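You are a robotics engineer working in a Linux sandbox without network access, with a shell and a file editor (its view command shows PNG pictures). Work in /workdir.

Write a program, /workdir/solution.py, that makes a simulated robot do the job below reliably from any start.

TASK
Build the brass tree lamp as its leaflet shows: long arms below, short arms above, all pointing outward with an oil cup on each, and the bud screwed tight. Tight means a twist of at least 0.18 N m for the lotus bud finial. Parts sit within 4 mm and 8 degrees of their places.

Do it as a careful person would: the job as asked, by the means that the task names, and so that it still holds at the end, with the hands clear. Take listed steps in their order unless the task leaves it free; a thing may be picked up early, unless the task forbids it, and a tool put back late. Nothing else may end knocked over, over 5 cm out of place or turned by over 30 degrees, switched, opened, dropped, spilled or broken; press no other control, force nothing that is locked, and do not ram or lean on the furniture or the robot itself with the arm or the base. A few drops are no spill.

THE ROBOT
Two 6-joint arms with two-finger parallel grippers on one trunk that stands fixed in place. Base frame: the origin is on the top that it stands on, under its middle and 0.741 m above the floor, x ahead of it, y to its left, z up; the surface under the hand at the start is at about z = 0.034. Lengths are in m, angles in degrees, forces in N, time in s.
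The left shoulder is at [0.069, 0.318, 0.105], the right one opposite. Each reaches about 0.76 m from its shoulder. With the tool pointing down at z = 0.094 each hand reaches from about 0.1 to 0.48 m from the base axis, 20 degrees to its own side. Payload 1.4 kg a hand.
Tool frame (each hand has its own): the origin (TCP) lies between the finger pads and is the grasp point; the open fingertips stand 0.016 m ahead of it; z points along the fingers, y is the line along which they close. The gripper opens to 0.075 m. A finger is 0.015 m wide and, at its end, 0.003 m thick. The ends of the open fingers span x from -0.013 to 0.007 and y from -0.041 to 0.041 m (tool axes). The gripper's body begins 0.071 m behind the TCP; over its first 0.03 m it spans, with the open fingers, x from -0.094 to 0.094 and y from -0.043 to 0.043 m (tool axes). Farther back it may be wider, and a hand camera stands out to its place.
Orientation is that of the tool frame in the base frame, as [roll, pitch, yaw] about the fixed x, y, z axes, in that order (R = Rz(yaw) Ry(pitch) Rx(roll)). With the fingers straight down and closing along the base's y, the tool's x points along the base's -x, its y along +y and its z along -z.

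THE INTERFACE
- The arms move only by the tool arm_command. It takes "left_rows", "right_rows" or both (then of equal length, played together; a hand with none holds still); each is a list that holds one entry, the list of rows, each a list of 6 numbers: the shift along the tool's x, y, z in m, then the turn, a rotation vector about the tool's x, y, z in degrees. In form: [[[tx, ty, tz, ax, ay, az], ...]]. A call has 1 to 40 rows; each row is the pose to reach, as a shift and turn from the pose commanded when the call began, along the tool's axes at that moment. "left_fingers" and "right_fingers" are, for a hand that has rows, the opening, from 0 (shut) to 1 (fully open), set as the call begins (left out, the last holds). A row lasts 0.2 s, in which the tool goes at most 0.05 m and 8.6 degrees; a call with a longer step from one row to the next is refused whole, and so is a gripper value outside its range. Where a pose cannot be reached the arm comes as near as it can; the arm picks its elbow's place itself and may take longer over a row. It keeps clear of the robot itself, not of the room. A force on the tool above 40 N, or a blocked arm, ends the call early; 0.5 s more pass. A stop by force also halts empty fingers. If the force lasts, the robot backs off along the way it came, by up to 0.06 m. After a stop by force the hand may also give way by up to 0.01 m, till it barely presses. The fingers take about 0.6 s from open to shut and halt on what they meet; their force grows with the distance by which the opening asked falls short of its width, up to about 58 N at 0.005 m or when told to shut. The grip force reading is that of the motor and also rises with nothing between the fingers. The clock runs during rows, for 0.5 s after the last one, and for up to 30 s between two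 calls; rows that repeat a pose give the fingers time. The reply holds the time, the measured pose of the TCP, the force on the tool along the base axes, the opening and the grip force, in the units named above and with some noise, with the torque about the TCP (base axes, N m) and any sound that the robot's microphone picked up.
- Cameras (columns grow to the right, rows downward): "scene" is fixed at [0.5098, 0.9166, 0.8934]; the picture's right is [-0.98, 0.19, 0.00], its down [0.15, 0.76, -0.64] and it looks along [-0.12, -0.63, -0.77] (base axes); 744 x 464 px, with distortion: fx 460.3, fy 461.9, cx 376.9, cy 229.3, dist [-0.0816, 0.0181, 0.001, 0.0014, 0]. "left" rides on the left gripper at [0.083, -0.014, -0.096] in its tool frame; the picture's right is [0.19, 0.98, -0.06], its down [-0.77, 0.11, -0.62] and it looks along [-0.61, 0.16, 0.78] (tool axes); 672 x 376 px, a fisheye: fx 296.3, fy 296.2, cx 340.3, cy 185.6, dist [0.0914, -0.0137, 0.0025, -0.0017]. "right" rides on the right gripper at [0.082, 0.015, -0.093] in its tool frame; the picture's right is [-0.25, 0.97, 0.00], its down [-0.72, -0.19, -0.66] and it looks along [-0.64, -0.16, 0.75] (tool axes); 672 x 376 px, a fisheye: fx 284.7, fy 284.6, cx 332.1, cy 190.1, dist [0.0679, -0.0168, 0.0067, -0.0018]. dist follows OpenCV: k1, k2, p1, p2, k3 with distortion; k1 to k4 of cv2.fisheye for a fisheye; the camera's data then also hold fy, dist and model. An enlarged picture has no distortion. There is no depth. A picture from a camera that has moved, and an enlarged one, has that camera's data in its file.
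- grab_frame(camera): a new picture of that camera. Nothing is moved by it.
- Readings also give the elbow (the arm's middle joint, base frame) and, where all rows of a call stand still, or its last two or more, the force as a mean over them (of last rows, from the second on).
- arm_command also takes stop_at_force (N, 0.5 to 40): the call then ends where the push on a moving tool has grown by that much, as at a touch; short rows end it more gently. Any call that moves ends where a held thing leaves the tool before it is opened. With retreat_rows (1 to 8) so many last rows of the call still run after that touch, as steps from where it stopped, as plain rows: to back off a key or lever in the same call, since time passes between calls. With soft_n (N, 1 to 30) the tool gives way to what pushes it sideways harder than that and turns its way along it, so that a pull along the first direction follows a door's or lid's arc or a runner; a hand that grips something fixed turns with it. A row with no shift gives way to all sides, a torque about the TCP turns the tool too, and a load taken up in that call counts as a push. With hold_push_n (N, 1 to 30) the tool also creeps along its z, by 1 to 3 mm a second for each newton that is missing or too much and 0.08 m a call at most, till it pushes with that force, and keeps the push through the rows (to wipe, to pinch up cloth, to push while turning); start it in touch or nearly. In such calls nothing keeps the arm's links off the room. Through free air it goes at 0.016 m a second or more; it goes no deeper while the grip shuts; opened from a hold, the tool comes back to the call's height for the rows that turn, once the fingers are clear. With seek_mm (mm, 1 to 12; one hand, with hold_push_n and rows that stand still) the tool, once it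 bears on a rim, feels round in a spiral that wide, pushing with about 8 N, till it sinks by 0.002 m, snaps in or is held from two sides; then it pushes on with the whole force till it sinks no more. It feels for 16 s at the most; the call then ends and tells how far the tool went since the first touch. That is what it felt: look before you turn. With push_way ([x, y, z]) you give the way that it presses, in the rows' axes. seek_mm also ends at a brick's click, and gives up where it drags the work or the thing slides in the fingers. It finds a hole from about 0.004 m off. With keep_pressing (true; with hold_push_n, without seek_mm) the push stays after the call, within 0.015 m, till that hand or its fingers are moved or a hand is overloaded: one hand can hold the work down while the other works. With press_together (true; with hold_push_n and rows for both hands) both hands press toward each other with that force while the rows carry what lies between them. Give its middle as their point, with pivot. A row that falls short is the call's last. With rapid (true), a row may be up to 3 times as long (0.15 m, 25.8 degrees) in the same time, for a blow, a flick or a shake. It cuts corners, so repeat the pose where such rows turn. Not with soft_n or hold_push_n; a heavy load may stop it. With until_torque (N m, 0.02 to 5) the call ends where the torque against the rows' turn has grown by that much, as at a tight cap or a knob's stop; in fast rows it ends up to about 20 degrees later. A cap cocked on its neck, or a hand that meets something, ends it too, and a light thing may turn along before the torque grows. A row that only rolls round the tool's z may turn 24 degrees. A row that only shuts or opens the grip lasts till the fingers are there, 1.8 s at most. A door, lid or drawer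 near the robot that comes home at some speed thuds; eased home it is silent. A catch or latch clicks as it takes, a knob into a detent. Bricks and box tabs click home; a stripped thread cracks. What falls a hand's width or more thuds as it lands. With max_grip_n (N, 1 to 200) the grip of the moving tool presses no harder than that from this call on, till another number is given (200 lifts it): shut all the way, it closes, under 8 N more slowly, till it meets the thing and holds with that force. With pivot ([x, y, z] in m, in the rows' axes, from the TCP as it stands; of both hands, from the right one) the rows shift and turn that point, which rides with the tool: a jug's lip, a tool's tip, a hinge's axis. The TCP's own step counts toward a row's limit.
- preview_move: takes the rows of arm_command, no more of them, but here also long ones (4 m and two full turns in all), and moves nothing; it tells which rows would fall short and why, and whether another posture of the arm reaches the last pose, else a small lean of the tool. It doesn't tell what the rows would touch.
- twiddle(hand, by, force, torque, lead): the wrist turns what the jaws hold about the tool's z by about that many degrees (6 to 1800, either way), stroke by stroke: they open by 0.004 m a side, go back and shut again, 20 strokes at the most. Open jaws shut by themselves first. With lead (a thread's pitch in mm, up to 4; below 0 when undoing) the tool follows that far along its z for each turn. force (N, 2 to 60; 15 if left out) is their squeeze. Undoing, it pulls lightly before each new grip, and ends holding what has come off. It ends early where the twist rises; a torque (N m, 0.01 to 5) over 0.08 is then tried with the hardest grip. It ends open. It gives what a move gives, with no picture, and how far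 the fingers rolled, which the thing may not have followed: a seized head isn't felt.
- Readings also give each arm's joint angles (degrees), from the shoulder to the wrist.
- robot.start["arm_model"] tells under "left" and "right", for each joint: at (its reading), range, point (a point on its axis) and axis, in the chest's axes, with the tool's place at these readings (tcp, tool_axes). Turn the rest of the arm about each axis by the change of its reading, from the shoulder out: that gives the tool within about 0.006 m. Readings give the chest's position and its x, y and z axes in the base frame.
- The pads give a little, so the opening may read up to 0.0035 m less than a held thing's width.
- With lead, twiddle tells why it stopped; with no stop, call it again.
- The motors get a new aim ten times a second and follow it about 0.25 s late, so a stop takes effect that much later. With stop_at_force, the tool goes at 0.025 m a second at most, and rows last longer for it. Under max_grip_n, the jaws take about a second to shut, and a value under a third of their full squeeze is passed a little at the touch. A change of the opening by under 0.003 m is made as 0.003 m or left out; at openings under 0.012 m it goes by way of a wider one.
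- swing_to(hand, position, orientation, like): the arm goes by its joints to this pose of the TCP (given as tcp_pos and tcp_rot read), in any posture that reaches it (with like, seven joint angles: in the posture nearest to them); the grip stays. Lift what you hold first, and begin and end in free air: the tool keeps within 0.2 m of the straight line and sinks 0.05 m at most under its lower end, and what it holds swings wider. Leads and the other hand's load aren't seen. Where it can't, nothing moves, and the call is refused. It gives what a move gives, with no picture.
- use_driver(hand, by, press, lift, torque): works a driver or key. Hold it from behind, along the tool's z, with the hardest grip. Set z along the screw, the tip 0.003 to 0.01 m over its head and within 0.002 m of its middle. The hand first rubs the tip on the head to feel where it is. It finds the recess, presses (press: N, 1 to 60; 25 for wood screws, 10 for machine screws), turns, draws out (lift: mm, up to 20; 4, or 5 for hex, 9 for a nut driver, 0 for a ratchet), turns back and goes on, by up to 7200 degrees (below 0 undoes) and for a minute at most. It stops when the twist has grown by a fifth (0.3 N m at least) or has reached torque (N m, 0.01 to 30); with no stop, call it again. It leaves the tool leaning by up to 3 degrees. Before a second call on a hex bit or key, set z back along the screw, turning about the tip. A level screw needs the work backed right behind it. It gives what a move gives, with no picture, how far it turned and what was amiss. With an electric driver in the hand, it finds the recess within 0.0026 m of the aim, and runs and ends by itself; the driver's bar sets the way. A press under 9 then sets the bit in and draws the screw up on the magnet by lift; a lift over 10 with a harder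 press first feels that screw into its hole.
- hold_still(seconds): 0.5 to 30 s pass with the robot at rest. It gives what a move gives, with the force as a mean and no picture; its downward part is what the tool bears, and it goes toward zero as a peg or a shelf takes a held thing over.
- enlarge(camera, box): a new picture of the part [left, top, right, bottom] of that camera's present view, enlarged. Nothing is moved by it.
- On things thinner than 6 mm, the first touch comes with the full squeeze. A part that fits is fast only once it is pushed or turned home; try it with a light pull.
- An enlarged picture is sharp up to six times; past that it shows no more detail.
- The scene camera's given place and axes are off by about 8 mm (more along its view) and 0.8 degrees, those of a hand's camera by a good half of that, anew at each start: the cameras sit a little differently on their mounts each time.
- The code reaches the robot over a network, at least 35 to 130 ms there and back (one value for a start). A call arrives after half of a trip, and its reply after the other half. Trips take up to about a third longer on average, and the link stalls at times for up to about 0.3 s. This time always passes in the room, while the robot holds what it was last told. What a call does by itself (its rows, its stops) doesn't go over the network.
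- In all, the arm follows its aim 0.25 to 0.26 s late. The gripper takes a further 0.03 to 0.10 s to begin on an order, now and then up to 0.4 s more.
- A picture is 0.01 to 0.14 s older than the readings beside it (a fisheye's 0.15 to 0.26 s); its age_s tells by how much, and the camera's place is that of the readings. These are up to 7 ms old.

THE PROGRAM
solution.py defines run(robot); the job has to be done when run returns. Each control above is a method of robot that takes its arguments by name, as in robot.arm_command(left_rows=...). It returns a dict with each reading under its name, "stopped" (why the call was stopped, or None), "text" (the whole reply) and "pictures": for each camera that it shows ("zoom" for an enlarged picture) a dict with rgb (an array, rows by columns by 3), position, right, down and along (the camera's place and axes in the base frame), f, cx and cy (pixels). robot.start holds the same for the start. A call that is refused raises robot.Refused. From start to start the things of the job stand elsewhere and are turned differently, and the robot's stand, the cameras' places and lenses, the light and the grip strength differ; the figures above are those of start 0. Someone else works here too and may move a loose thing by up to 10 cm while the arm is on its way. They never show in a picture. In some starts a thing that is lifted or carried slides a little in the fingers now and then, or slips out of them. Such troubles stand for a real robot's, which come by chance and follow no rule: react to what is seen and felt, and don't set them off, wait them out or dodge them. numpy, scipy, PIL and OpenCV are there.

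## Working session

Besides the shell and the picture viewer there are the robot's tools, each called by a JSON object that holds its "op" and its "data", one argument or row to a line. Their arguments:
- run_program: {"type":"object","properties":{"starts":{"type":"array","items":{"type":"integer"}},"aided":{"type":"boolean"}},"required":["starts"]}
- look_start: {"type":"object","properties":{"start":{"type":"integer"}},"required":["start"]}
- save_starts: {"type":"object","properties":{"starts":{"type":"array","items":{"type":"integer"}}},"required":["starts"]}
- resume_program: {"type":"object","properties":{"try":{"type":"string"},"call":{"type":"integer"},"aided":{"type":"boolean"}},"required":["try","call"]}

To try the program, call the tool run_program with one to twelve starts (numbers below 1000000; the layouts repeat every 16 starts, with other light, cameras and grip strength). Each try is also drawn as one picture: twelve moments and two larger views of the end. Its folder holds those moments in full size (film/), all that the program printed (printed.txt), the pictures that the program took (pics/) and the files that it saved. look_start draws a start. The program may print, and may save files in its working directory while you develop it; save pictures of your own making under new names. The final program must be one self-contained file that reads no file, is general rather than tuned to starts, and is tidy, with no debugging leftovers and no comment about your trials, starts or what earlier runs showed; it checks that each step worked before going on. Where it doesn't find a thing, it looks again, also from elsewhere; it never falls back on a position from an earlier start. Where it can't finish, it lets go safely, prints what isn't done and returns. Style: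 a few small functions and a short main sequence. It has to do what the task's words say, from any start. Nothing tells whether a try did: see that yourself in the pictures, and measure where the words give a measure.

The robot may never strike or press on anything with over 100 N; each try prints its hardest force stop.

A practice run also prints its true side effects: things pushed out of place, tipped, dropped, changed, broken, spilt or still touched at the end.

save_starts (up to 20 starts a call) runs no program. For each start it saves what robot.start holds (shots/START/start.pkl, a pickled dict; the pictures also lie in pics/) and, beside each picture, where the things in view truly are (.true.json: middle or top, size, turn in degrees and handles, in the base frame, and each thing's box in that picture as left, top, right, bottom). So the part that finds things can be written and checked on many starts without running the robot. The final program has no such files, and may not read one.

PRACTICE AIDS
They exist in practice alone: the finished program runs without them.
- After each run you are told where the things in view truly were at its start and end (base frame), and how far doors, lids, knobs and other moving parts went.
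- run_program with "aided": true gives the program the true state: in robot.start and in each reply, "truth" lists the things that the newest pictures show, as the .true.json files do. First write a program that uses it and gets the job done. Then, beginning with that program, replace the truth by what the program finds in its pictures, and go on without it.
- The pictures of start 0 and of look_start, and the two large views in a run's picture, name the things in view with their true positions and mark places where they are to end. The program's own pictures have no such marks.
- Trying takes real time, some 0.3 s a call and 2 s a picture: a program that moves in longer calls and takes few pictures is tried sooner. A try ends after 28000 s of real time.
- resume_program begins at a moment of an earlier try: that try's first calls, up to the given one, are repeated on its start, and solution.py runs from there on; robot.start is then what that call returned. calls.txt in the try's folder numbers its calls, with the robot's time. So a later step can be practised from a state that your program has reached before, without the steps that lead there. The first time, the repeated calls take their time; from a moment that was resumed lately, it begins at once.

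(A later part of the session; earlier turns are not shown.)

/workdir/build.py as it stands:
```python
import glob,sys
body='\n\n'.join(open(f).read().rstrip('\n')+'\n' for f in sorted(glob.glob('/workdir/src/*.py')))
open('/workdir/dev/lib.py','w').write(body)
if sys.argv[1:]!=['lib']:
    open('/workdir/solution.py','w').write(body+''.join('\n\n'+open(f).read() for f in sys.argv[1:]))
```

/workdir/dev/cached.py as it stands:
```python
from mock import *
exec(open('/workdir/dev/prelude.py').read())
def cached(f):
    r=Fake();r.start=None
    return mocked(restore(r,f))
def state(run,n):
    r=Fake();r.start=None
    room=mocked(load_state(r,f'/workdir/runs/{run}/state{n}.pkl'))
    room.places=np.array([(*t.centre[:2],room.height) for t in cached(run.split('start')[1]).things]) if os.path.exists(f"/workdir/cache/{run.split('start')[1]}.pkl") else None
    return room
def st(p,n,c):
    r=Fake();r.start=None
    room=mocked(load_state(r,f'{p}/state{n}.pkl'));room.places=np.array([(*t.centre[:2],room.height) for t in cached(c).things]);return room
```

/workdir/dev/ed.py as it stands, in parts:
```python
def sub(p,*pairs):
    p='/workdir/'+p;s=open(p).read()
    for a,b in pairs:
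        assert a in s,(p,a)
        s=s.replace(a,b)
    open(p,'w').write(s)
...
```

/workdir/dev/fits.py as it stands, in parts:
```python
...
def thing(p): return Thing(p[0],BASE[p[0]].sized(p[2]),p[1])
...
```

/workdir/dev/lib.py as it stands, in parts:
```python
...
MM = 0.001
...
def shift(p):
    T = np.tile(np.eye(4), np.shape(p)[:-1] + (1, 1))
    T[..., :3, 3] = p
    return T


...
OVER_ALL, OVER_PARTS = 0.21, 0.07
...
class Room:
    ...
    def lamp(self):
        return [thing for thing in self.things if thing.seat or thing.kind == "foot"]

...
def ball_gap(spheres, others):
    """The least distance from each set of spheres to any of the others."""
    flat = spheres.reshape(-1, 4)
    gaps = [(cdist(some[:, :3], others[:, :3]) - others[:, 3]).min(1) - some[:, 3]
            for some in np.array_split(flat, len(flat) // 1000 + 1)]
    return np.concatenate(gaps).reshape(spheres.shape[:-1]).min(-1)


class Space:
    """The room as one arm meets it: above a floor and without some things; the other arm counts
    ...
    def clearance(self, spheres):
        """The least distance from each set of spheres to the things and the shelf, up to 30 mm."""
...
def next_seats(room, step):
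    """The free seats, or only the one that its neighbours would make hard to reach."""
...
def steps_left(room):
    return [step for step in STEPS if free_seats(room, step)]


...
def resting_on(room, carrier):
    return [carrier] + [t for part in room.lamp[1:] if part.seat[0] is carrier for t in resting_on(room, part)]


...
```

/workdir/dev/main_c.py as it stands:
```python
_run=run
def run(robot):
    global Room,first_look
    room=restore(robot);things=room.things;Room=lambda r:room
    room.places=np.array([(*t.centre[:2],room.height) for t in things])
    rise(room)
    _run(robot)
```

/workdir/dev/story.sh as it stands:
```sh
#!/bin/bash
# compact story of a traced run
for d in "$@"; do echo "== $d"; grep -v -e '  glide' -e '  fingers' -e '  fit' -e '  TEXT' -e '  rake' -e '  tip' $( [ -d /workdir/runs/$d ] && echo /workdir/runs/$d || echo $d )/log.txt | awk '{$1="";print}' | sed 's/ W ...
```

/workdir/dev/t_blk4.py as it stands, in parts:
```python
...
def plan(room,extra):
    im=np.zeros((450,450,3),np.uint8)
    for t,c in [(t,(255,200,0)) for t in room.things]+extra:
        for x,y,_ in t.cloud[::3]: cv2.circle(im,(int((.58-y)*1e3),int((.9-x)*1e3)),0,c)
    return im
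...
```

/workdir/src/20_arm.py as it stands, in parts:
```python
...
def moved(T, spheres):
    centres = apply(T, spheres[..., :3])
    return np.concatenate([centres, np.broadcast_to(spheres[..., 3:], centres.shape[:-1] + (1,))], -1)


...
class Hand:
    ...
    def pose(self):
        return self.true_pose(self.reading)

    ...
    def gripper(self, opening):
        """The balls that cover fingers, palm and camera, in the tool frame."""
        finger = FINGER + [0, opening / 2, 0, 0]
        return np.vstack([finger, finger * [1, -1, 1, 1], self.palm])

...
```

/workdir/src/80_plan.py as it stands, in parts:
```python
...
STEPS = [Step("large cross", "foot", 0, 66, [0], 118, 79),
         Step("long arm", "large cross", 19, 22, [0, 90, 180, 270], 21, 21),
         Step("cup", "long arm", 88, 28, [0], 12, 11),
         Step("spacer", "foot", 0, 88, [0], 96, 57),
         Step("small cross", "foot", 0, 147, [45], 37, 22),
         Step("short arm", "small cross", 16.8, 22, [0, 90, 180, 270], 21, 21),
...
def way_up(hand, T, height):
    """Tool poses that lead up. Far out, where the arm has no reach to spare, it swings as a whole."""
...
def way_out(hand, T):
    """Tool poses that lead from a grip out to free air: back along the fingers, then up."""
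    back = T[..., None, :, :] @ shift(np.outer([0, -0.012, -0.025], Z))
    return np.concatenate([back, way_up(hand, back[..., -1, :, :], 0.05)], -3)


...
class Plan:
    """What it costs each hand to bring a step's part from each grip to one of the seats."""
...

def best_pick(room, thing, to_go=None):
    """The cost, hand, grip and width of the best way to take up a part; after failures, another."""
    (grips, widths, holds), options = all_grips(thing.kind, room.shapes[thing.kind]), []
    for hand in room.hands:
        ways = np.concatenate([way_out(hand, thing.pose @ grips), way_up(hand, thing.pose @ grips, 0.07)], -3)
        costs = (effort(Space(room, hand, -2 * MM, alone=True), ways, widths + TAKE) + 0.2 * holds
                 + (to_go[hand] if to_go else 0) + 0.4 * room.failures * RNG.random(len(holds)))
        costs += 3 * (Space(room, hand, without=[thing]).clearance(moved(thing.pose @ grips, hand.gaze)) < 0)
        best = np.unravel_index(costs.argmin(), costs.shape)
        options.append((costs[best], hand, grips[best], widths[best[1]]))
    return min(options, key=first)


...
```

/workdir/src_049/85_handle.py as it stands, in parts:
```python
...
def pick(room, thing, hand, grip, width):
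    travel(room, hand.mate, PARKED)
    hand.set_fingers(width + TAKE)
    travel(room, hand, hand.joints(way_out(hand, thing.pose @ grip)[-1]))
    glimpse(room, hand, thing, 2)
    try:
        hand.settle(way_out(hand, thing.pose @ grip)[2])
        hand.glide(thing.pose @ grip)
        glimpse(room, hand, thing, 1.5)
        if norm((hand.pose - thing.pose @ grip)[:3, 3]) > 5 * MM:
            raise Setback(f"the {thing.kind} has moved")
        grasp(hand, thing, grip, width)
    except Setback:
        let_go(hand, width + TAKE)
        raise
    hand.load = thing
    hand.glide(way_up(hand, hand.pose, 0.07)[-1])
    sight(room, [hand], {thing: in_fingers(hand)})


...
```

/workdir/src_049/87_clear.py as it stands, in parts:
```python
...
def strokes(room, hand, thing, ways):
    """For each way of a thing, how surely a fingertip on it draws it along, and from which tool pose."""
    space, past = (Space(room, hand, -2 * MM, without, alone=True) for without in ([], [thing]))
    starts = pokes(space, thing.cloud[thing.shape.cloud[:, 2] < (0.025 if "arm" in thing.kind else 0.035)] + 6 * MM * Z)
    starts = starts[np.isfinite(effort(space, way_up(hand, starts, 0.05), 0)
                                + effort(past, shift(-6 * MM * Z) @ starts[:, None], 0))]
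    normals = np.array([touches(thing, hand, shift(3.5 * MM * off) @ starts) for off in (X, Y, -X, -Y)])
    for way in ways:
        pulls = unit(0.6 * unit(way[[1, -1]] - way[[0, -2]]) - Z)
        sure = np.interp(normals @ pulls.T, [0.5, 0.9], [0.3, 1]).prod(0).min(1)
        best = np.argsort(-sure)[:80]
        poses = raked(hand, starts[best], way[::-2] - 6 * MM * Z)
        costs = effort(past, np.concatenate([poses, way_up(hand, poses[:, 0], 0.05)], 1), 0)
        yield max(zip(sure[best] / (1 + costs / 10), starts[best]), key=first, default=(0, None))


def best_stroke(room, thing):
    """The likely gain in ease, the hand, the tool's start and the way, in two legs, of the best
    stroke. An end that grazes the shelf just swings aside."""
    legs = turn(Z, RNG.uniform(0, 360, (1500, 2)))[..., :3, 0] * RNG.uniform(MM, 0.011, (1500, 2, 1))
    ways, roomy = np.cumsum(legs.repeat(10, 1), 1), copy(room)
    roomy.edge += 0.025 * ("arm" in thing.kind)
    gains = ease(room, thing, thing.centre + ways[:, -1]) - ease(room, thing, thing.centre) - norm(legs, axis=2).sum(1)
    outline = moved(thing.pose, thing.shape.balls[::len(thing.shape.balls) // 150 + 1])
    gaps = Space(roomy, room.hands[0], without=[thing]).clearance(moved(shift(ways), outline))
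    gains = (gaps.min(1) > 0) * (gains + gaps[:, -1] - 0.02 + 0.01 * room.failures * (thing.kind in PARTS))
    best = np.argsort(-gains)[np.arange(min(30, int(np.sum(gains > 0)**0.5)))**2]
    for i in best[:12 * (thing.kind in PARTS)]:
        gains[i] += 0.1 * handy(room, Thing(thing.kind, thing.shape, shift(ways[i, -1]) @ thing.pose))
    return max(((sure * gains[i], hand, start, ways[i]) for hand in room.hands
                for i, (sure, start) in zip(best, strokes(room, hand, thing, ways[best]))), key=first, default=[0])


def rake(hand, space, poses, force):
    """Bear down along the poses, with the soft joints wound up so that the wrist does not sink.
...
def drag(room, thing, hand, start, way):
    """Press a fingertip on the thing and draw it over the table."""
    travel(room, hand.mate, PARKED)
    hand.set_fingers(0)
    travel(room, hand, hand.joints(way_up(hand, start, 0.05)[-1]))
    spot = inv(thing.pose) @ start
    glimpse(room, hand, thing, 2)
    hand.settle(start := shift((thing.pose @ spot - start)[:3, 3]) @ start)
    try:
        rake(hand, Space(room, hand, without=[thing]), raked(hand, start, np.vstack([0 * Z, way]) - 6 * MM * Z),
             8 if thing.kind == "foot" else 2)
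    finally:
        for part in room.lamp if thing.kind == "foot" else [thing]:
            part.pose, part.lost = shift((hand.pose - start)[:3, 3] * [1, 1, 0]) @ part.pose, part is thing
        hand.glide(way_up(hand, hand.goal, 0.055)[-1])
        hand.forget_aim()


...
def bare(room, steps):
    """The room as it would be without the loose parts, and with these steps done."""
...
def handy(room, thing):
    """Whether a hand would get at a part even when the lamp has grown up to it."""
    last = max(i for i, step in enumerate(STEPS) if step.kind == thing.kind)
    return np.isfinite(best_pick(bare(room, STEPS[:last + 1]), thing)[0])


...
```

```bash
cd /workdir/dev; export OMP_NUM_THREADS=1; python3 - <<'E'
from ed import *
sub('src/80_plan.py',('''def best_pick(room, thing, to_go=None):''','''def headroom(room, thing):
    """How far to lift a part: over the others, unless the lamp's arms are above it."""
    heights = np.linspace(0.02, OVER_PARTS, 6)
    lifted = moved(shift(np.outer(heights, Z)) @ thing.pose, thing.shape.balls)
    branches = np.vstack([[0, 0, -1, 0]] + [moved(part.pose, part.shape.balls) for part in room.lamp[1:]])
    return np.min(heights - 0.01, where=ball_gap(lifted, branches) < 0.01, initial=OVER_PARTS)


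def best_pick(room, thing, to_go=None):'''),
('''    for hand in room.hands:
        ways = np.concatenate([way_out(hand, thing.pose @ grips), way_up(hand, thing.pose @ grips, 0.07)], -3)
''','''    poses, lift = thing.pose @ grips, headroom(room, thing)
    for hand in room.hands:
        ways = np.concatenate([way_out(hand, poses), way_up(hand, poses, lift)], -3)
'''),("moved(thing.pose @ grips, hand.gaze)","moved(poses, hand.gaze)"))
sub('src/85_handle.py',("way_up(hand, hand.pose, 0.07)","way_up(hand, hand.pose, headroom(room, thing))"))
sub('src/87_clear.py',('''    last = max(i for i, step in enumerate(STEPS) if step.kind == thing.kind)
    return np.isfinite(best_pick(bare(room, STEPS[:last + 1]), thing)[0])''','''    later = bare(room, STEPS[:1 + max(i for i, step in enumerate(STEPS) if step.kind == thing.kind)])
    return headroom(later, thing) == OVER_PARTS and np.isfinite(best_pick(later, thing)[0])'''),
("for without in ([], [thing]))","for without in ([], resting_on(room, thing)))"),
("Space(roomy, room.hands[0], without=[thing])","Space(roomy, room.hands[0], without=resting_on(room, thing))"),
('''        yield max(zip(sure[best]''','''        costs[space.clearance(moved(shift(6 * MM * Z - way[-1]) @ poses[:, 0], hand.gripper(0))) < 0] = np.inf
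        yield max(zip(sure[best]'''),
('''    spot = inv(thing.pose) @ start
''','''    spot, drawn = inv(thing.pose) @ start, resting_on(room, thing)
'''),("rake(hand, Space(room, hand, without=[thing]),","rake(hand, Space(room, hand, without=drawn),"),
('''room.lamp if thing.kind == "foot" else [thing]:''','drawn:'))
E
cd ..; python3 build.py lib; cd dev; cat mock.py | head -60; cat dry.py; cat all.sh; timeout 500 python3 - <<'E'
from cached import *
room=st('/workdir/runs/049_start64',24,16)
print([(t.kind,headroom(room,t),handy(room,t)) for t in room.loose])
room=st('/workdir/runs/049_start64',32,16)
t=time.time();s=best_stroke(room,room.lamp[0]);print(s[0],s[1].name,s[2],s[3][-1],time.time()-t)
E
```

```text
from off import *
class Mock:
    Refused=type("Refused",(Exception,),{})
    """kinematic stand-in: reaches every row exactly"""
    def __init__(s,start):
        s.start=start;s.state=dict(start,stopped=None,text='');s.rows=0;s.calls=0
    def T(s,n):
        T=shift(np.array(s.state[n+'_tcp_pos'],float));T[:3,:3]=Rotation.from_euler('xyz',s.state[n+'_tcp_rot'],degrees=True).as_matrix();return T
    def arm_command(s,**k):
        s.calls+=1
        for n in ('left','right'):
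            if n+'_rows' in k:
                R=screw(k[n+'_rows'][0]);s.rows+=len(R);assert len(R)<=40
                st=unscrew(inv(np.concatenate([np.eye(4)[None],R[:-1]]))@R);m=3 if k.get('rapid') else 1
                assert norm(st[:,:3],axis=1).max()<.05*m and norm(st[:,3:],axis=1).max()<8.6*m,st
                T=s.T(n)@R[-1];s.state=dict(s.state,**{n+'_tcp_pos':T[:3,3],n+'_tcp_rot':Rotation.from_matrix(T[:3,:3]).as_euler('xyz',degrees=True)})
                if n+'_fingers' in k: s.state[n+'_opening']=k[n+'_fingers']*.075
        return s.state
    def swing_to(s,**k): return s.state
    def hold_still(s,**k): return s.state
def mocked(room):
    room.robot=Mock(room.robot.start)
    for h in room.hands: h.robot=room.robot
    return room
"""dry run of solution.py on the kinematic mock, without vision"""
from cached import *
import os,traceback
for f in sys.argv[1:]:
    os.makedirs(f'/tmp/dry_start{f}',exist_ok=True);os.chdir(f'/tmp/dry_start{f}')
    G={};exec(compile(open('/workdir/solution.py').read(),'/workdir/solution.py','exec'),G)
    def sight(room,hands,spreads,p=None):
        for t in spreads: t.lost=False
    _gr=G["grasp"]
    def grasp(hand,thing,g,w,**k):
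        sf=hand.set_fingers;hand.set_fingers=lambda o:sf(.004 if thing.kind=="cup" and abs(g[2,1])>.5 else w);_gr(hand,thing,g,w);del hand.set_fingers
    def review(room):
        for t in room.lamp: t.lost=False
    _drag=G['drag']
    def drag(room,t,*a):
        _drag(room,t,*a);t.lost=False
    def twist(h,arc,g): h.glide(arc[0]);h.play(arc[::3]);return .4
    def look(*a): raise SystemExit('missing')
    G.update(glimpse=lambda room,h,t,d:sight(room,h,[t]),sight=sight,grasp=grasp,review_lamp=review,drag=drag,twist=twist,look_about=look)
    _sb=G['Setback'].__init__;ns=[0]
    def sb(self,*a):
        _sb(self,*a);fr=sys._getframe(1)
        while fr and 'room' not in fr.f_locals: fr=fr.f_back
        ns[0]+=1;G['save_state'](fr.f_locals['room'],f'sb{ns[0]}.pkl')
        if ns[0]>14: raise SystemExit('too many')
    G['Setback'].__init__=sb;G['print']=lambda s,*a,**k:s.startswith('Setback') or print(s,*a,**k)
    m=Mock(pickle.load(open(f'/workdir/cache/{f}.pkl','rb'))['start']);t0=time.process_time()
    try: G['run'](m)
    except SystemExit as e: print(e)
    except Exception: print(traceback.format_exc(limit=-2)[-500:])
    L=open('log.txt').read()
    print('==',f,'cpu %.0f'%(time.process_time()-t0),'calls',m.calls,'rows',m.rows,{k:L.count(' '+k+' ')-L.count('glide '+k) for k in 'pick hand_over insert put_down drag'.split()},dict(Counter(l.split('SETBACK')[1] for l in L.split('\n') if 'SETBACK' in l)),flush=True)
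#!/bin/bash
# usage: all.sh script.py  -> runs over all surveyed starts in two processes
export OMP_NUM_THREADS=1 OPENBLAS_NUM_THREADS=1
python3 $1 ${A:-6 12 16 17 18 19 20 21} > /tmp/o1 2>&1 & python3 $1 ${B:-23 24 26 27 29 30 31} > /tmp/o2 2>&1; wait; tail -c 3500 /tmp/o1; tail -c 3500 /tmp/o2
[('cup', np.float64(0.04), np.False_), ('bud', np.float64(0.07), np.False_)]
0.15758474789756036 left [[-0.24 -0.73  0.64  0.3 ]
 [-0.97  0.17 -0.17  0.31]
 [ 0.01 -0.66 -0.75  0.04]
 [ 0.    0.    0.    1.  ]] [ 0.01 -0.15  0.  ] 44.840046882629395
```

```bash
cd /workdir/dev; export OMP_NUM_THREADS=1; awk '/WORK 20 /,/WORK 22 /' ../runs/049_start71/log.txt | grep -v -e glide | cut -c1-150 | head -70; timeout 500 python3 - <<'E'
from cached import *
room=st('/workdir/runs/049_start71',20,23)
step=steps_left(room)[0];plan=Plan(room,step,next_seats(room,step))
print(room.lamp[0].centre,[(c.pose@p)[:3,[0,3]].T for c,p in plan.seats])
for h in room.hands:
    d=plan.direct[h];print(h.name,np.isfinite(d).sum(),np.sort(plan.to_go[h]).round(1)[::12])
    for i in np.argsort(d)[:10]:
        if np.isfinite(d[i]): g=plan.grips[0,i];print('  ',round(d[i],1),plan.costs[i],((g@shift(.012*Z))[:3,3]*1e3).round(),g[:3,2].round(2),g[:3,1].round(2))
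E
```

```text
2386 WORK 20 t 1757.2 cpu 350 MB 651
2388 pick short arm right
2391     fingers right 32.0 -> 31.9 0.1 F [ 0.6  0.6 -0.9]
2393   fit167 short arm q0.89 [ 1.2 -0.   0.5] [ 0.  -1.  -0.2]
2399   fit168 short arm q0.89 [-0.1  0.5 -0. ] [ 0.1 -0.3 -0.1]
2400     fingers right 0.0 -> 18.6 57.9 F [ 0.4 -0.2 -0.8]
2404   fit169 short arm q0.86 [-0.4  0.2 -0.6] [ 0.1  0.1 -0.5]
2404 hand_over short arm right
2405     fingers left 22.0 -> 21.7 0.1 F [0.4 0.2 0.7]
2413   fit170 short arm q0.84 [ 0.5 -2.1  0.9] [-0.3  0.6  0. ]
2422     fingers left 0.0 -> 9.1 58.1 F [ 0.   0.1 -0.2]
2424     fingers right 27.6 -> 27.7 0.0 F [-1.  -1.  -0.4]
2429   fit171 short arm q0.85 [ 1.7  1.2 -0.5] [-0.5  0.4 -0.2]
2429 hand_over short arm left
2431     fingers right 32.0 -> 31.5 0.1 F [-0.3  0.1  0.3]
2446   fit172 short arm q0.88 [ 0.9  0.7 -0.4] [ 0.4 -0.5  0.1]
2458     fingers right 0.0 -> 18.6 58.1 F [0.3 0.7 0.4]
2459     fingers left 18.1 -> 17.9 0.0 F [-1.   0.7 -0.2]
2464   fit173 short arm q0.87 [-0.4  0.9  0.3] [-0.1 -0.3 -0.2]
2464 hand_over short arm right
2465     fingers left 23.0 -> 23.2 0.1 F [-0.2 -1.   0.8]
2476   fit174 short arm q0.86 [ 0.7 -2.8 -0.9] [-0.3  0.  -0.1]
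2487     fingers left 0.0 -> 8.7 58.0 F [-0.4  0.5 -0.4]
2489     fingers right 27.6 -> 27.7 0.1 F [-0.1 -1.8 -0.6]
2494   fit175 short arm q0.86 [ 0.   0.6 -0.1] [0.3 3.3 0.4]
2494 hand_over short arm left
2496     fingers right 20.0 -> 19.8 0.0 F [-0.4  0.9  0.9]
2505   fit176 short arm q0.85 [-1.6  0.9  2.2] [ 0.4  0.1 -0.2]
2515     fingers right 0.0 -> 6.8 57.3 F [0.9 0.1 0.1]
2517     fingers left 17.7 -> 17.9 0.0 F [ 0.2  0.7 -0.5]
2522   fit177 short arm q0.84 [ 1.3 -1.3  0.6] [ 0.1  0.5 -0.3]
2522 SETBACK no grip brings the short arm to its place
2522 WORK 21 t 1906.3 cpu 360 MB 651
2524 hand_over short arm right
2527     fingers left 23.0 -> 22.8 0.0 F [-1.1  0.4 -0.3]
2533   fit178 short arm q0.84 [-0.8 -1.4 -2.6] [-0.1  0.2 -0. ]
2539     fingers left 0.0 -> 9.1 57.9 F [2.2 0.4 0.8]
2541     fingers right 15.8 -> 16.0 0.1 F [-1.4 -1.1 -0.2]
2546   fit179 short arm q0.88 [1.5 0.9 1. ] [-1.8  1.7  1.9]
2546 hand_over short arm left
2548     fingers right 32.0 -> 31.9 0.0 F [-0.4  0.   0.4]
2558   fit180 short arm q0.85 [-0.   0.6 -0.5] [ 0.3  0.  -0.2]
2571     fingers right 0.0 -> 18.6 58.3 F [-2.8 -1.1  0.4]
2573     fingers left 18.1 -> 17.9 0.1 F [ 0.  -0.1  0.8]
2578   fit181 short arm q0.85 [-0.3  1.5  0.4] [ 0.1 -0.9  1.1]
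2578 hand_over short arm right
2579     fingers left 23.0 -> 22.8 0.0 F [ 0.4  0.  -1.2]
2588   fit182 short arm q0.88 [ 0.9 -2.1 -0.9] [-0.   0.2 -0.3]
2598     fingers left 0.0 -> 8.7 57.8 F [-0.5 -0.2  0.2]
2600     fingers right 27.6 -> 27.7 0.1 F [-0.9 -0.3 -1.7]
2604   fit183 short arm q0.88 [ 0.1  0.7 -0.3] [-1.9  1.7 -0.7]
2605 insert left short arm
2618   fit184 short arm q0.81 [ 0.1 -0.4 -0.3] [-0.  -0.4  0.5] small cross q0.81 [-0.5 -0.3  0.2] [0.1 0.3 0.4]
2648   fit185 short arm q0.83 [-0.2 -0.   0. ] [ 0.1 -0.1 -0.2] small cross q0.80 [-0.5 -1.4  1. ] [ 0.1  0.1 -0.1]
2650     fingers left 16.7 -> 16.3 0.0 F [ 1.1 -0.5  0.6]
2655   fit186 short arm q0.85 [ 0.5 -0.  -0.7] [ 1.7 -0.1  0.5] small cross q0.77 [ 0.6  0.5 -0.6] [ 0.5 -0.2  0.1]
2655 WORK 22 t 2024.1 cpu 370 MB 651
[0.4  0.21 0.08] [array([[-0.12, -0.99,  0.  ],
       [ 0.4 ,  0.19,  0.15]])]
left 32 [ 2.4  4.7  4.7  4.7  4.7  4.7  4.7  4.7 10.4 10.4 10.4 10.4 10.4 10.4 10.4 10.4 10.4 10.4 10.4 10.4 10.4 10.4 10.4 10.4 10.4 10.4 10.4 10.4 10.4 10.4 10.4 10.4 10.4 10.4 10.4 10.4 10.4 10.4 10.4
 10.4 10.4 10.4 10.4 10.4 10.4 10.4 10.4 10.4 10.4 10.4 10.4 10.4 10.4 10.4 10.4 10.4 10.4 10.4 10.4 10.4 10.4]
   2.4 0.5323096533333334 [ 8.  0. 12.] [ 0.62  0.57 -0.53] [-0.46  0.82  0.35]
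   12.2 12.0 [52.  1. 27.] [-0.15  0.85 -0.5 ] [-0.98 -0.17  0.  ]
   12.2 12.0 [52.  1. 26.] [ 0.38  0.66 -0.64] [-0.87  0.5   0.  ]
   12.2 12.0 [52.  1. 26.] [ 0.13  0.75 -0.64] [-0.98  0.17  0.  ]
   12.2 12.0 [52.  1. 27.] [ 0.15  0.85 -0.5 ] [-0.98  0.17  0.  ]
   12.3 12.0 [52.  0. 27.] [-0.16  0.93 -0.34] [-0.98 -0.17  0.  ]
   12.3 12.0 [52.  1. 26.] [-0.13  0.75 -0.64] [-0.98 -0.17  0.  ]
   12.3 12.0 [52.  1. 27.] [ 0.43  0.75 -0.5 ] [-0.87  0.5   0.  ]
   12.3 12.0 [52.  1. 27.] [-0.43  0.75 -0.5 ] [-0.87 -0.5   0.  ]
   12.3 12.0 [52.  1. 26.] [ 0.11  0.63 -0.77] [-0.98  0.17  0.  ]
right 32 [0.7 6.4 6.4 6.4 6.4 6.4 6.4 6.4 6.4 6.4 6.4 6.4 6.4 6.4 6.4 6.4 6.4 6.4 6.4 6.4 6.4 6.4 6.4 6.4 6.4 8.7 8.7 8.7 8.7 8.7 8.7 8.7 8.7 8.7 8.7 8.7 8.7 8.7 8.7 8.7 8.7 8.7 8.7 8.7 8.7 8.7 8.7 8.7 8.7
 8.7 8.7 8.7 8.7 8.7 8.7 8.7 8.7 8.7 8.7 8.7 8.7]
   0.7 0.35591025641025636 [11. -0. 18.] [-0.87 -0.   -0.5 ] [ 0. -1.  0.]
   12.2 12.0 [52.  0. 27.] [-0.88  0.32 -0.34] [-0.34 -0.94  0.  ]
   12.2 12.0 [52.  0. 27.] [-0.72  0.6  -0.34] [-0.64 -0.77  0.  ]
   12.2 12.0 [52.  0. 27.] [-0.81  0.3  -0.5 ] [-0.34 -0.94  0.  ]
   12.2 12.0 [52.  0. 27.] [-0.66  0.56 -0.5 ] [-0.64 -0.77  0.  ]
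   12.2 12.0 [52.  0. 27.] [-0.75  0.63 -0.17] [-0.64 -0.77  0.  ]
   12.2 12.0 [52.  0. 27.] [-0.93  0.34 -0.17] [-0.34 -0.94  0.  ]
   12.2 12.0 [52. -0. 27.] [-0.94 -0.   -0.34] [ 0. -1.  0.]
   12.2 12.0 [51. -0. 27.] [-0.87 -0.   -0.5 ] [ 0. -1.  0.]
   12.2 12.0 [52.  1. 27.] [-0.43  0.75 -0.5 ] [-0.87 -0.5   0.  ]
```

```bash
cd /workdir; python3 build.py dev/prelude.py dev/trace.py dev/main_c.py; cd dev; A=16 B=18 timeout 575 ./all.sh dry.py
```

```text
The lamp is built, and the bud bore 0.40 N m.
== 16 cpu 316 calls 577 rows 4642 {'pick': 24, 'hand_over': 9, 'insert': 20, 'put_down': 4, 'drag': 2} {}
The lamp is built, and the bud bore 0.40 N m.
== 18 cpu 261 calls 544 rows 4271 {'pick': 21, 'hand_over': 11, 'insert': 20, 'put_down': 1, 'drag': 1} {}
```

```bash
cd /workdir; python3 build.py dev/prelude.py dev/trace.py; rm -rf src_051; cp -r src src_051; df -h /workdir | tail -1; du -sh runs
```

```text
/dev/vda        252G   31G   51G  38% /
29G	runs
```

{"op": "run_program", "data": {
  "starts": [80,66,68,69,75]
}}

```text
start 80: the program ran to its end; ended at 2525 s after 1261 calls; force stops 0; side effects: none; picture: runs/051_start80/film.png
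truly, at the start (base frame, m): lamp foot middle [0.319, 0.349, 0.085], turned 19.0 degrees; large cross middle [0.415, 0.595, 0.009], turned 20.0 degrees; long lamp arm middle [0.628, 0.572, 0.006], turned 69.0 degrees; oil cup middle [0.475, 0.224, 0.014], turned -151.0 degrees; long lamp arm middle [0.616, 0.156, 0.006], turned 148.0 degrees; oil cup middle [0.417, 0.186, 0.014], turned -111.0 degrees; long lamp arm middle [0.745, 0.245, 0.006], turned -116.0 degrees; oil cup middle [0.373, 0.519, 0.014], turned -30.0 degrees; long lamp arm middle [0.513, 0.407, 0.006], turned -26.0 degrees; oil cup middle [0.437, 0.307, 0.014], turned 30.0 degrees; small cross middle [0.526, -0.016, 0.009], turned 84.0 degrees; short lamp arm middle [0.536, 0.101, 0.006], turned -119.0 degrees; oil cup middle [0.358, 0.135, 0.014], turned 150.0 degrees; short lamp arm middle [0.417, 0.088, 0.006], turned -34.0 degrees; oil cup middle [0.207, 0.055, 0.014], turned -95.0 degrees; short lamp arm middle [0.218, -0.166, 0.006], turned 58.0 degrees
truly, at the end (base frame, m): lamp foot middle [0.36, 0.269, 0.085], turned 27.0 degrees; large cross middle [0.36, 0.269, 0.071], turned 26.0 degrees; long lamp arm middle [0.333, 0.325, 0.089], turned 116.0 degrees; oil cup middle [0.294, 0.285, 0.198], turned -148.0 degrees; long lamp arm middle [0.304, 0.242, 0.089], turned -154.0 degrees; oil cup middle [0.404, 0.177, 0.12], turned -111.0 degrees; long lamp arm middle [0.387, 0.213, 0.089], turned -64.0 degrees; oil cup middle [0.316, 0.36, 0.12], turned -49.0 degrees; long lamp arm middle [0.416, 0.296, 0.089], turned 26.0 degrees; oil cup middle [0.452, 0.313, 0.12], turned 8.0 degrees; small cross middle [0.36, 0.269, 0.148], turned 75.0 degrees; short lamp arm middle [0.317, 0.28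, 0.166], turned 165.0 degrees; oil cup middle [0.268, 0.225, 0.12], turned -154.0 degrees; short lamp arm middle [0.371, 0.312, 0.166], turned 75.0 degrees; oil cup middle [0.426, 0.252, 0.198], turned -72.0 degrees; short lamp arm middle [0.402, 0.258, 0.166], turned -15.0 degrees
Setback: the lamp has moved
The lamp is built, and the bud bore 0.37 N m.

start 66: the program ran to its end; ended at 2399 s after 1219 calls; force stops 0; side effects: none; picture: runs/051_start66/film.png
truly, at the start (base frame, m): lamp foot middle [0.367, 0.165, 0.081], turned 154.0 degrees; large cross middle [0.414, 0.357, 0.002], turned -107.0 degrees; long lamp arm middle [0.748, 0.378, -0.002], turned 165.0 degrees; oil cup middle [0.564, 0.579, 0.006], turned -90.0 degrees; long lamp arm middle [0.253, 0.416, -0.002], turned -170.0 degrees; oil cup middle [0.38, 0.523, 0.006], turned 87.0 degrees; long lamp arm middle [0.57, 0.509, -0.002], turned 76.0 degrees; oil cup middle [0.523, 0.365, 0.006], turned -96.0 degrees; long lamp arm middle [0.476, 0.229, -0.002], turned 38.0 degrees; oil cup middle [0.142, 0.234, 0.006], turned 69.0 degrees; small cross middle [0.293, 0.305, 0.002], turned 55.0 degrees; short lamp arm middle [0.544, 0.009, -0.001], turned 147.0 degrees; oil cup middle [0.114, 0.098, 0.006], turned -27.0 degrees; short lamp arm middle [0.505, 0.125, -0.001], turned -39.0 degrees; oil cup middle [0.073, -0.14, 0.006], turned 115.0 degrees; short lamp arm middle [0.359, -0.186, -0.001], turned 169.0 degrees
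truly, at the end (base frame, m): lamp foot middle [0.367, 0.17, 0.081], turned 153.0 degrees; large cross middle [0.367, 0.17, 0.066], turned -117.0 degrees; long lamp arm middle [0.309, 0.2, 0.085], turned 153.0 degrees; oil cup middle [0.462, 0.121, 0.118], turned -134.0 degrees; long lamp arm middle [0.337, 0.112, 0.085], turned -117.0 degrees; oil cup middle [0.39, 0.102, 0.2], turned 78.0 degrees; long lamp arm middle [0.397, 0.228, 0.085], turned 63.0 degrees; oil cup middle [0.416, 0.264, 0.118], turned -119.0 degrees; long lamp arm middle [0.425, 0.14, 0.085], turned -27.0 degrees; oil cup middle [0.3, 0.147, 0.2], turned -76.0 degrees; small cross middle [0.366, 0.17, 0.147], turned 109.0 degrees; short lamp arm middle [0.41, 0.185, 0.166], turned 19.0 degrees; oil cup middle [0.318, 0.075, 0.118], turned -91.0 degrees; short lamp arm middle [0.381, 0.126, 0.166], turned -71.0 degrees; oil cup middle [0.434, 0.194, 0.2], turned -132.0 degrees; short lamp arm middle [0.351, 0.214, 0.166], turned 109.0 degrees
The lamp is built, and the bud bore 0.38 N m.

start 68: the program ran to its end; ended at 2292 s after 1164 calls; force stops 0; side effects: none; picture: runs/051_start68/film.png
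truly, at the start (base frame, m): lamp foot middle [0.304, 0.093, 0.089], turned -100.0 degrees; large cross middle [0.324, -0.034, 0.002], turned -67.0 degrees; long lamp arm middle [0.338, 0.197, -0.001], turned -169.0 degrees; oil cup middle [0.214, 0.495, 0.007], turned 126.0 degrees; long lamp arm middle [0.207, 0.177, -0.001], turned -73.0 degrees; oil cup middle [0.113, 0.061, 0.007], turned -30.0 degrees; long lamp arm middle [0.529, 0.215, -0.001], turned 11.0 degrees; oil cup middle [0.563, 0.289, 0.007], turned -138.0 degrees; long lamp arm middle [0.205, 0.348, -0.001], turned 12.0 degrees; oil cup middle [0.219, 0.39, 0.007], turned 13.0 degrees; small cross middle [0.5, 0.5, 0.002], turned 10.0 degrees; short lamp arm middle [0.404, -0.334, -0.001], turned 123.0 degrees; oil cup middle [0.508, 0.06, 0.007], turned 9.0 degrees; short lamp arm middle [0.443, -0.125, 0.028], turned 3.0 degrees; oil cup middle [0.278, -0.23, 0.007], turned -9.0 degrees; short lamp arm middle [0.306, -0.117, -0.001], turned 1.0 degrees
truly, at the end (base frame, m): lamp foot middle [0.303, 0.096, 0.089], turned -99.0 degrees; large cross middle [0.303, 0.097, 0.073], turned 171.0 degrees; long lamp arm middle [0.293, 0.026, 0.094], turned -99.0 degrees; oil cup middle [0.349, 0.032, 0.219], turned 88.0 degrees; long lamp arm middle [0.233, 0.107, 0.094], turned 171.0 degrees; oil cup middle [0.24, 0.051, 0.219], turned -79.0 degrees; long lamp arm middle [0.374, 0.086, 0.094], turned -9.0 degrees; oil cup middle [0.366, 0.141, 0.219], turned -171.0 degrees; long lamp arm middle [0.314, 0.167, 0.094], turned 81.0 degrees; oil cup middle [0.258, 0.159, 0.219], turned -114.0 degrees; small cross middle [0.303, 0.096, 0.161], turned -54.0 degrees; short lamp arm middle [0.333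, 0.055, 0.183], turned -54.0 degrees; oil cup middle [0.32, 0.213, 0.13], turned 40.0 degrees; short lamp arm middle [0.344, 0.126, 0.183], turned 36.0 degrees; oil cup middle [0.419, 0.08, 0.13], turned 2.0 degrees; short lamp arm middle [0.262, 0.067, 0.183], turned -144.0 degrees
Setback: the bud is not where it should be
Setback: the bud is not where it should be
The lamp is built, and the bud bore 0.35 N m.

start 69: the program ran to its end; ended at 2273 s after 1185 calls; force stops 0; side effects: none; picture: runs/051_start69/film.png
truly, at the start (base frame, m): lamp foot middle [0.36, 0.15, 0.078], turned -143.0 degrees; large cross middle [0.563, 0.406, 0.003], turned 148.0 degrees; long lamp arm middle [0.555, 0.337, 0.0], turned 52.0 degrees; oil cup middle [0.768, 0.348, 0.007], turned 174.0 degrees; long lamp arm middle [0.451, 0.197, 0.0], turned 137.0 degrees; oil cup middle [0.428, 0.344, 0.007], turned 118.0 degrees; long lamp arm middle [0.6, 0.516, 0.0], turned 177.0 degrees; oil cup middle [0.181, 0.267, 0.007], turned -123.0 degrees; long lamp arm middle [0.518, 0.079, 0.0], turned -112.0 degrees; oil cup middle [0.705, 0.44, 0.007], turned -16.0 degrees; small cross middle [0.078, 0.167, 0.003], turned 140.0 degrees; short lamp arm middle [0.451, -0.055, 0.0], turned -111.0 degrees; oil cup middle [0.156, 0.031, 0.007], turned 94.0 degrees; short lamp arm middle [0.377, -0.165, 0.0], turned 167.0 degrees; oil cup middle [0.352, -0.022, 0.007], turned -33.0 degrees; short lamp arm middle [0.287, -0.214, 0.0], turned 62.0 degrees
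truly, at the end (base frame, m): lamp foot middle [0.365, 0.159, 0.078], turned -146.0 degrees; large cross middle [0.365, 0.159, 0.064], turned 123.0 degrees; long lamp arm middle [0.313, 0.126, 0.082], turned -147.0 degrees; oil cup middle [0.299, 0.173, 0.19], turned -5.0 degrees; long lamp arm middle [0.332, 0.21, 0.082], turned 123.0 degrees; oil cup middle [0.451, 0.213, 0.113], turned 113.0 degrees; long lamp arm middle [0.417, 0.192, 0.082], turned 33.0 degrees; oil cup middle [0.42, 0.073, 0.113], turned -176.0 degrees; long lamp arm middle [0.398, 0.107, 0.082], turned -57.0 degrees; oil cup middle [0.379, 0.225, 0.19], turned -20.0 degrees; small cross middle [0.365, 0.159, 0.14], turned -102.0 degrees; short lamp arm middle [0.357, 0.116, 0.159], turned -102.0 degrees; oil cup middle [0.431, 0.145, 0.19], turned -139.0 degrees; short lamp arm middle [0.408, 0.15, 0.159], turned -12.0 degrees; oil cup middle [0.28, 0.105, 0.113], turned -44.0 degrees; short lamp arm middle [0.323, 0.168, 0.159], turned 168.0 degrees
Setback: the left arm was stopped: out of reach
The lamp is built, and the bud bore 0.40 N m.

start 75: the program ran to its end; ended at 3073 s after 1597 calls; force stops 0; side effects: none; picture: runs/051_start75/film.png
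truly, at the start (base frame, m): lamp foot middle [0.362, 0.18, 0.083], turned -122.0 degrees; large cross middle [0.651, 0.536, 0.002], turned -57.0 degrees; long lamp arm middle [0.624, 0.344, 0.022], turned 17.0 degrees; oil cup middle [0.579, 0.431, 0.007], turned -113.0 degrees; long lamp arm middle [0.611, 0.096, -0.002], turned 72.0 degrees; oil cup middle [0.504, 0.253, 0.007], turned -25.0 degrees; long lamp arm middle [0.503, 0.122, -0.002], turned -137.0 degrees; oil cup middle [0.472, 0.328, 0.007], turned -164.0 degrees; long lamp arm middle [0.543, 0.537, -0.002], turned 26.0 degrees; oil cup middle [0.162, 0.184, 0.007], turned -149.0 degrees; small cross middle [0.296, 0.369, 0.002], turned 114.0 degrees; short lamp arm middle [0.066, -0.113, -0.001], turned -4.0 degrees; oil cup middle [0.142, 0.102, 0.007], turned -156.0 degrees; short lamp arm middle [0.31, -0.138, -0.001], turned -41.0 degrees; oil cup middle [0.491, 0.017, 0.007], turned 90.0 degrees; short lamp arm middle [0.186, -0.024, -0.001], turned -131.0 degrees
truly, at the end (base frame, m): lamp foot middle [0.361, 0.183, 0.083], turned -122.0 degrees; large cross middle [0.361, 0.184, 0.068], turned -123.0 degrees; long lamp arm middle [0.417, 0.147, 0.088], turned -33.0 degrees; oil cup middle [0.421, 0.276, 0.121], turned -115.0 degrees; long lamp arm middle [0.305, 0.22, 0.088], turned 147.0 degrees; oil cup middle [0.434, 0.195, 0.205], turned 51.0 degrees; long lamp arm middle [0.325, 0.127, 0.088], turned -123.0 degrees; oil cup middle [0.302, 0.091, 0.121], turned -137.0 degrees; long lamp arm middle [0.398, 0.24, 0.088], turned 57.0 degrees; oil cup middle [0.289, 0.171, 0.205], turned -168.0 degrees; small cross middle [0.361, 0.184, 0.151], turned -170.0 degrees; short lamp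 arm middle [0.353, 0.23, 0.171], turned 100.0 degrees; oil cup middle [0.374, 0.112, 0.205], turned 152.0 degrees; short lamp arm middle [0.37, 0.137, 0.171], turned -80.0 degrees; oil cup middle [0.349, 0.256, 0.205], turned 167.0 degrees; short lamp arm middle [0.315, 0.175, 0.171], turned -170.0 degrees
Setback: the long arm is not where it should be
Setback: the cup slipped from the fingers
Setback: the cup has moved
Setback: the cup is not where it should be
Setback: the short arm slipped from the fingers
Setback: the short arm is not on its seat
Setback: the lamp has moved
The lamp is built, and the bud bore 0.40 N m.
```

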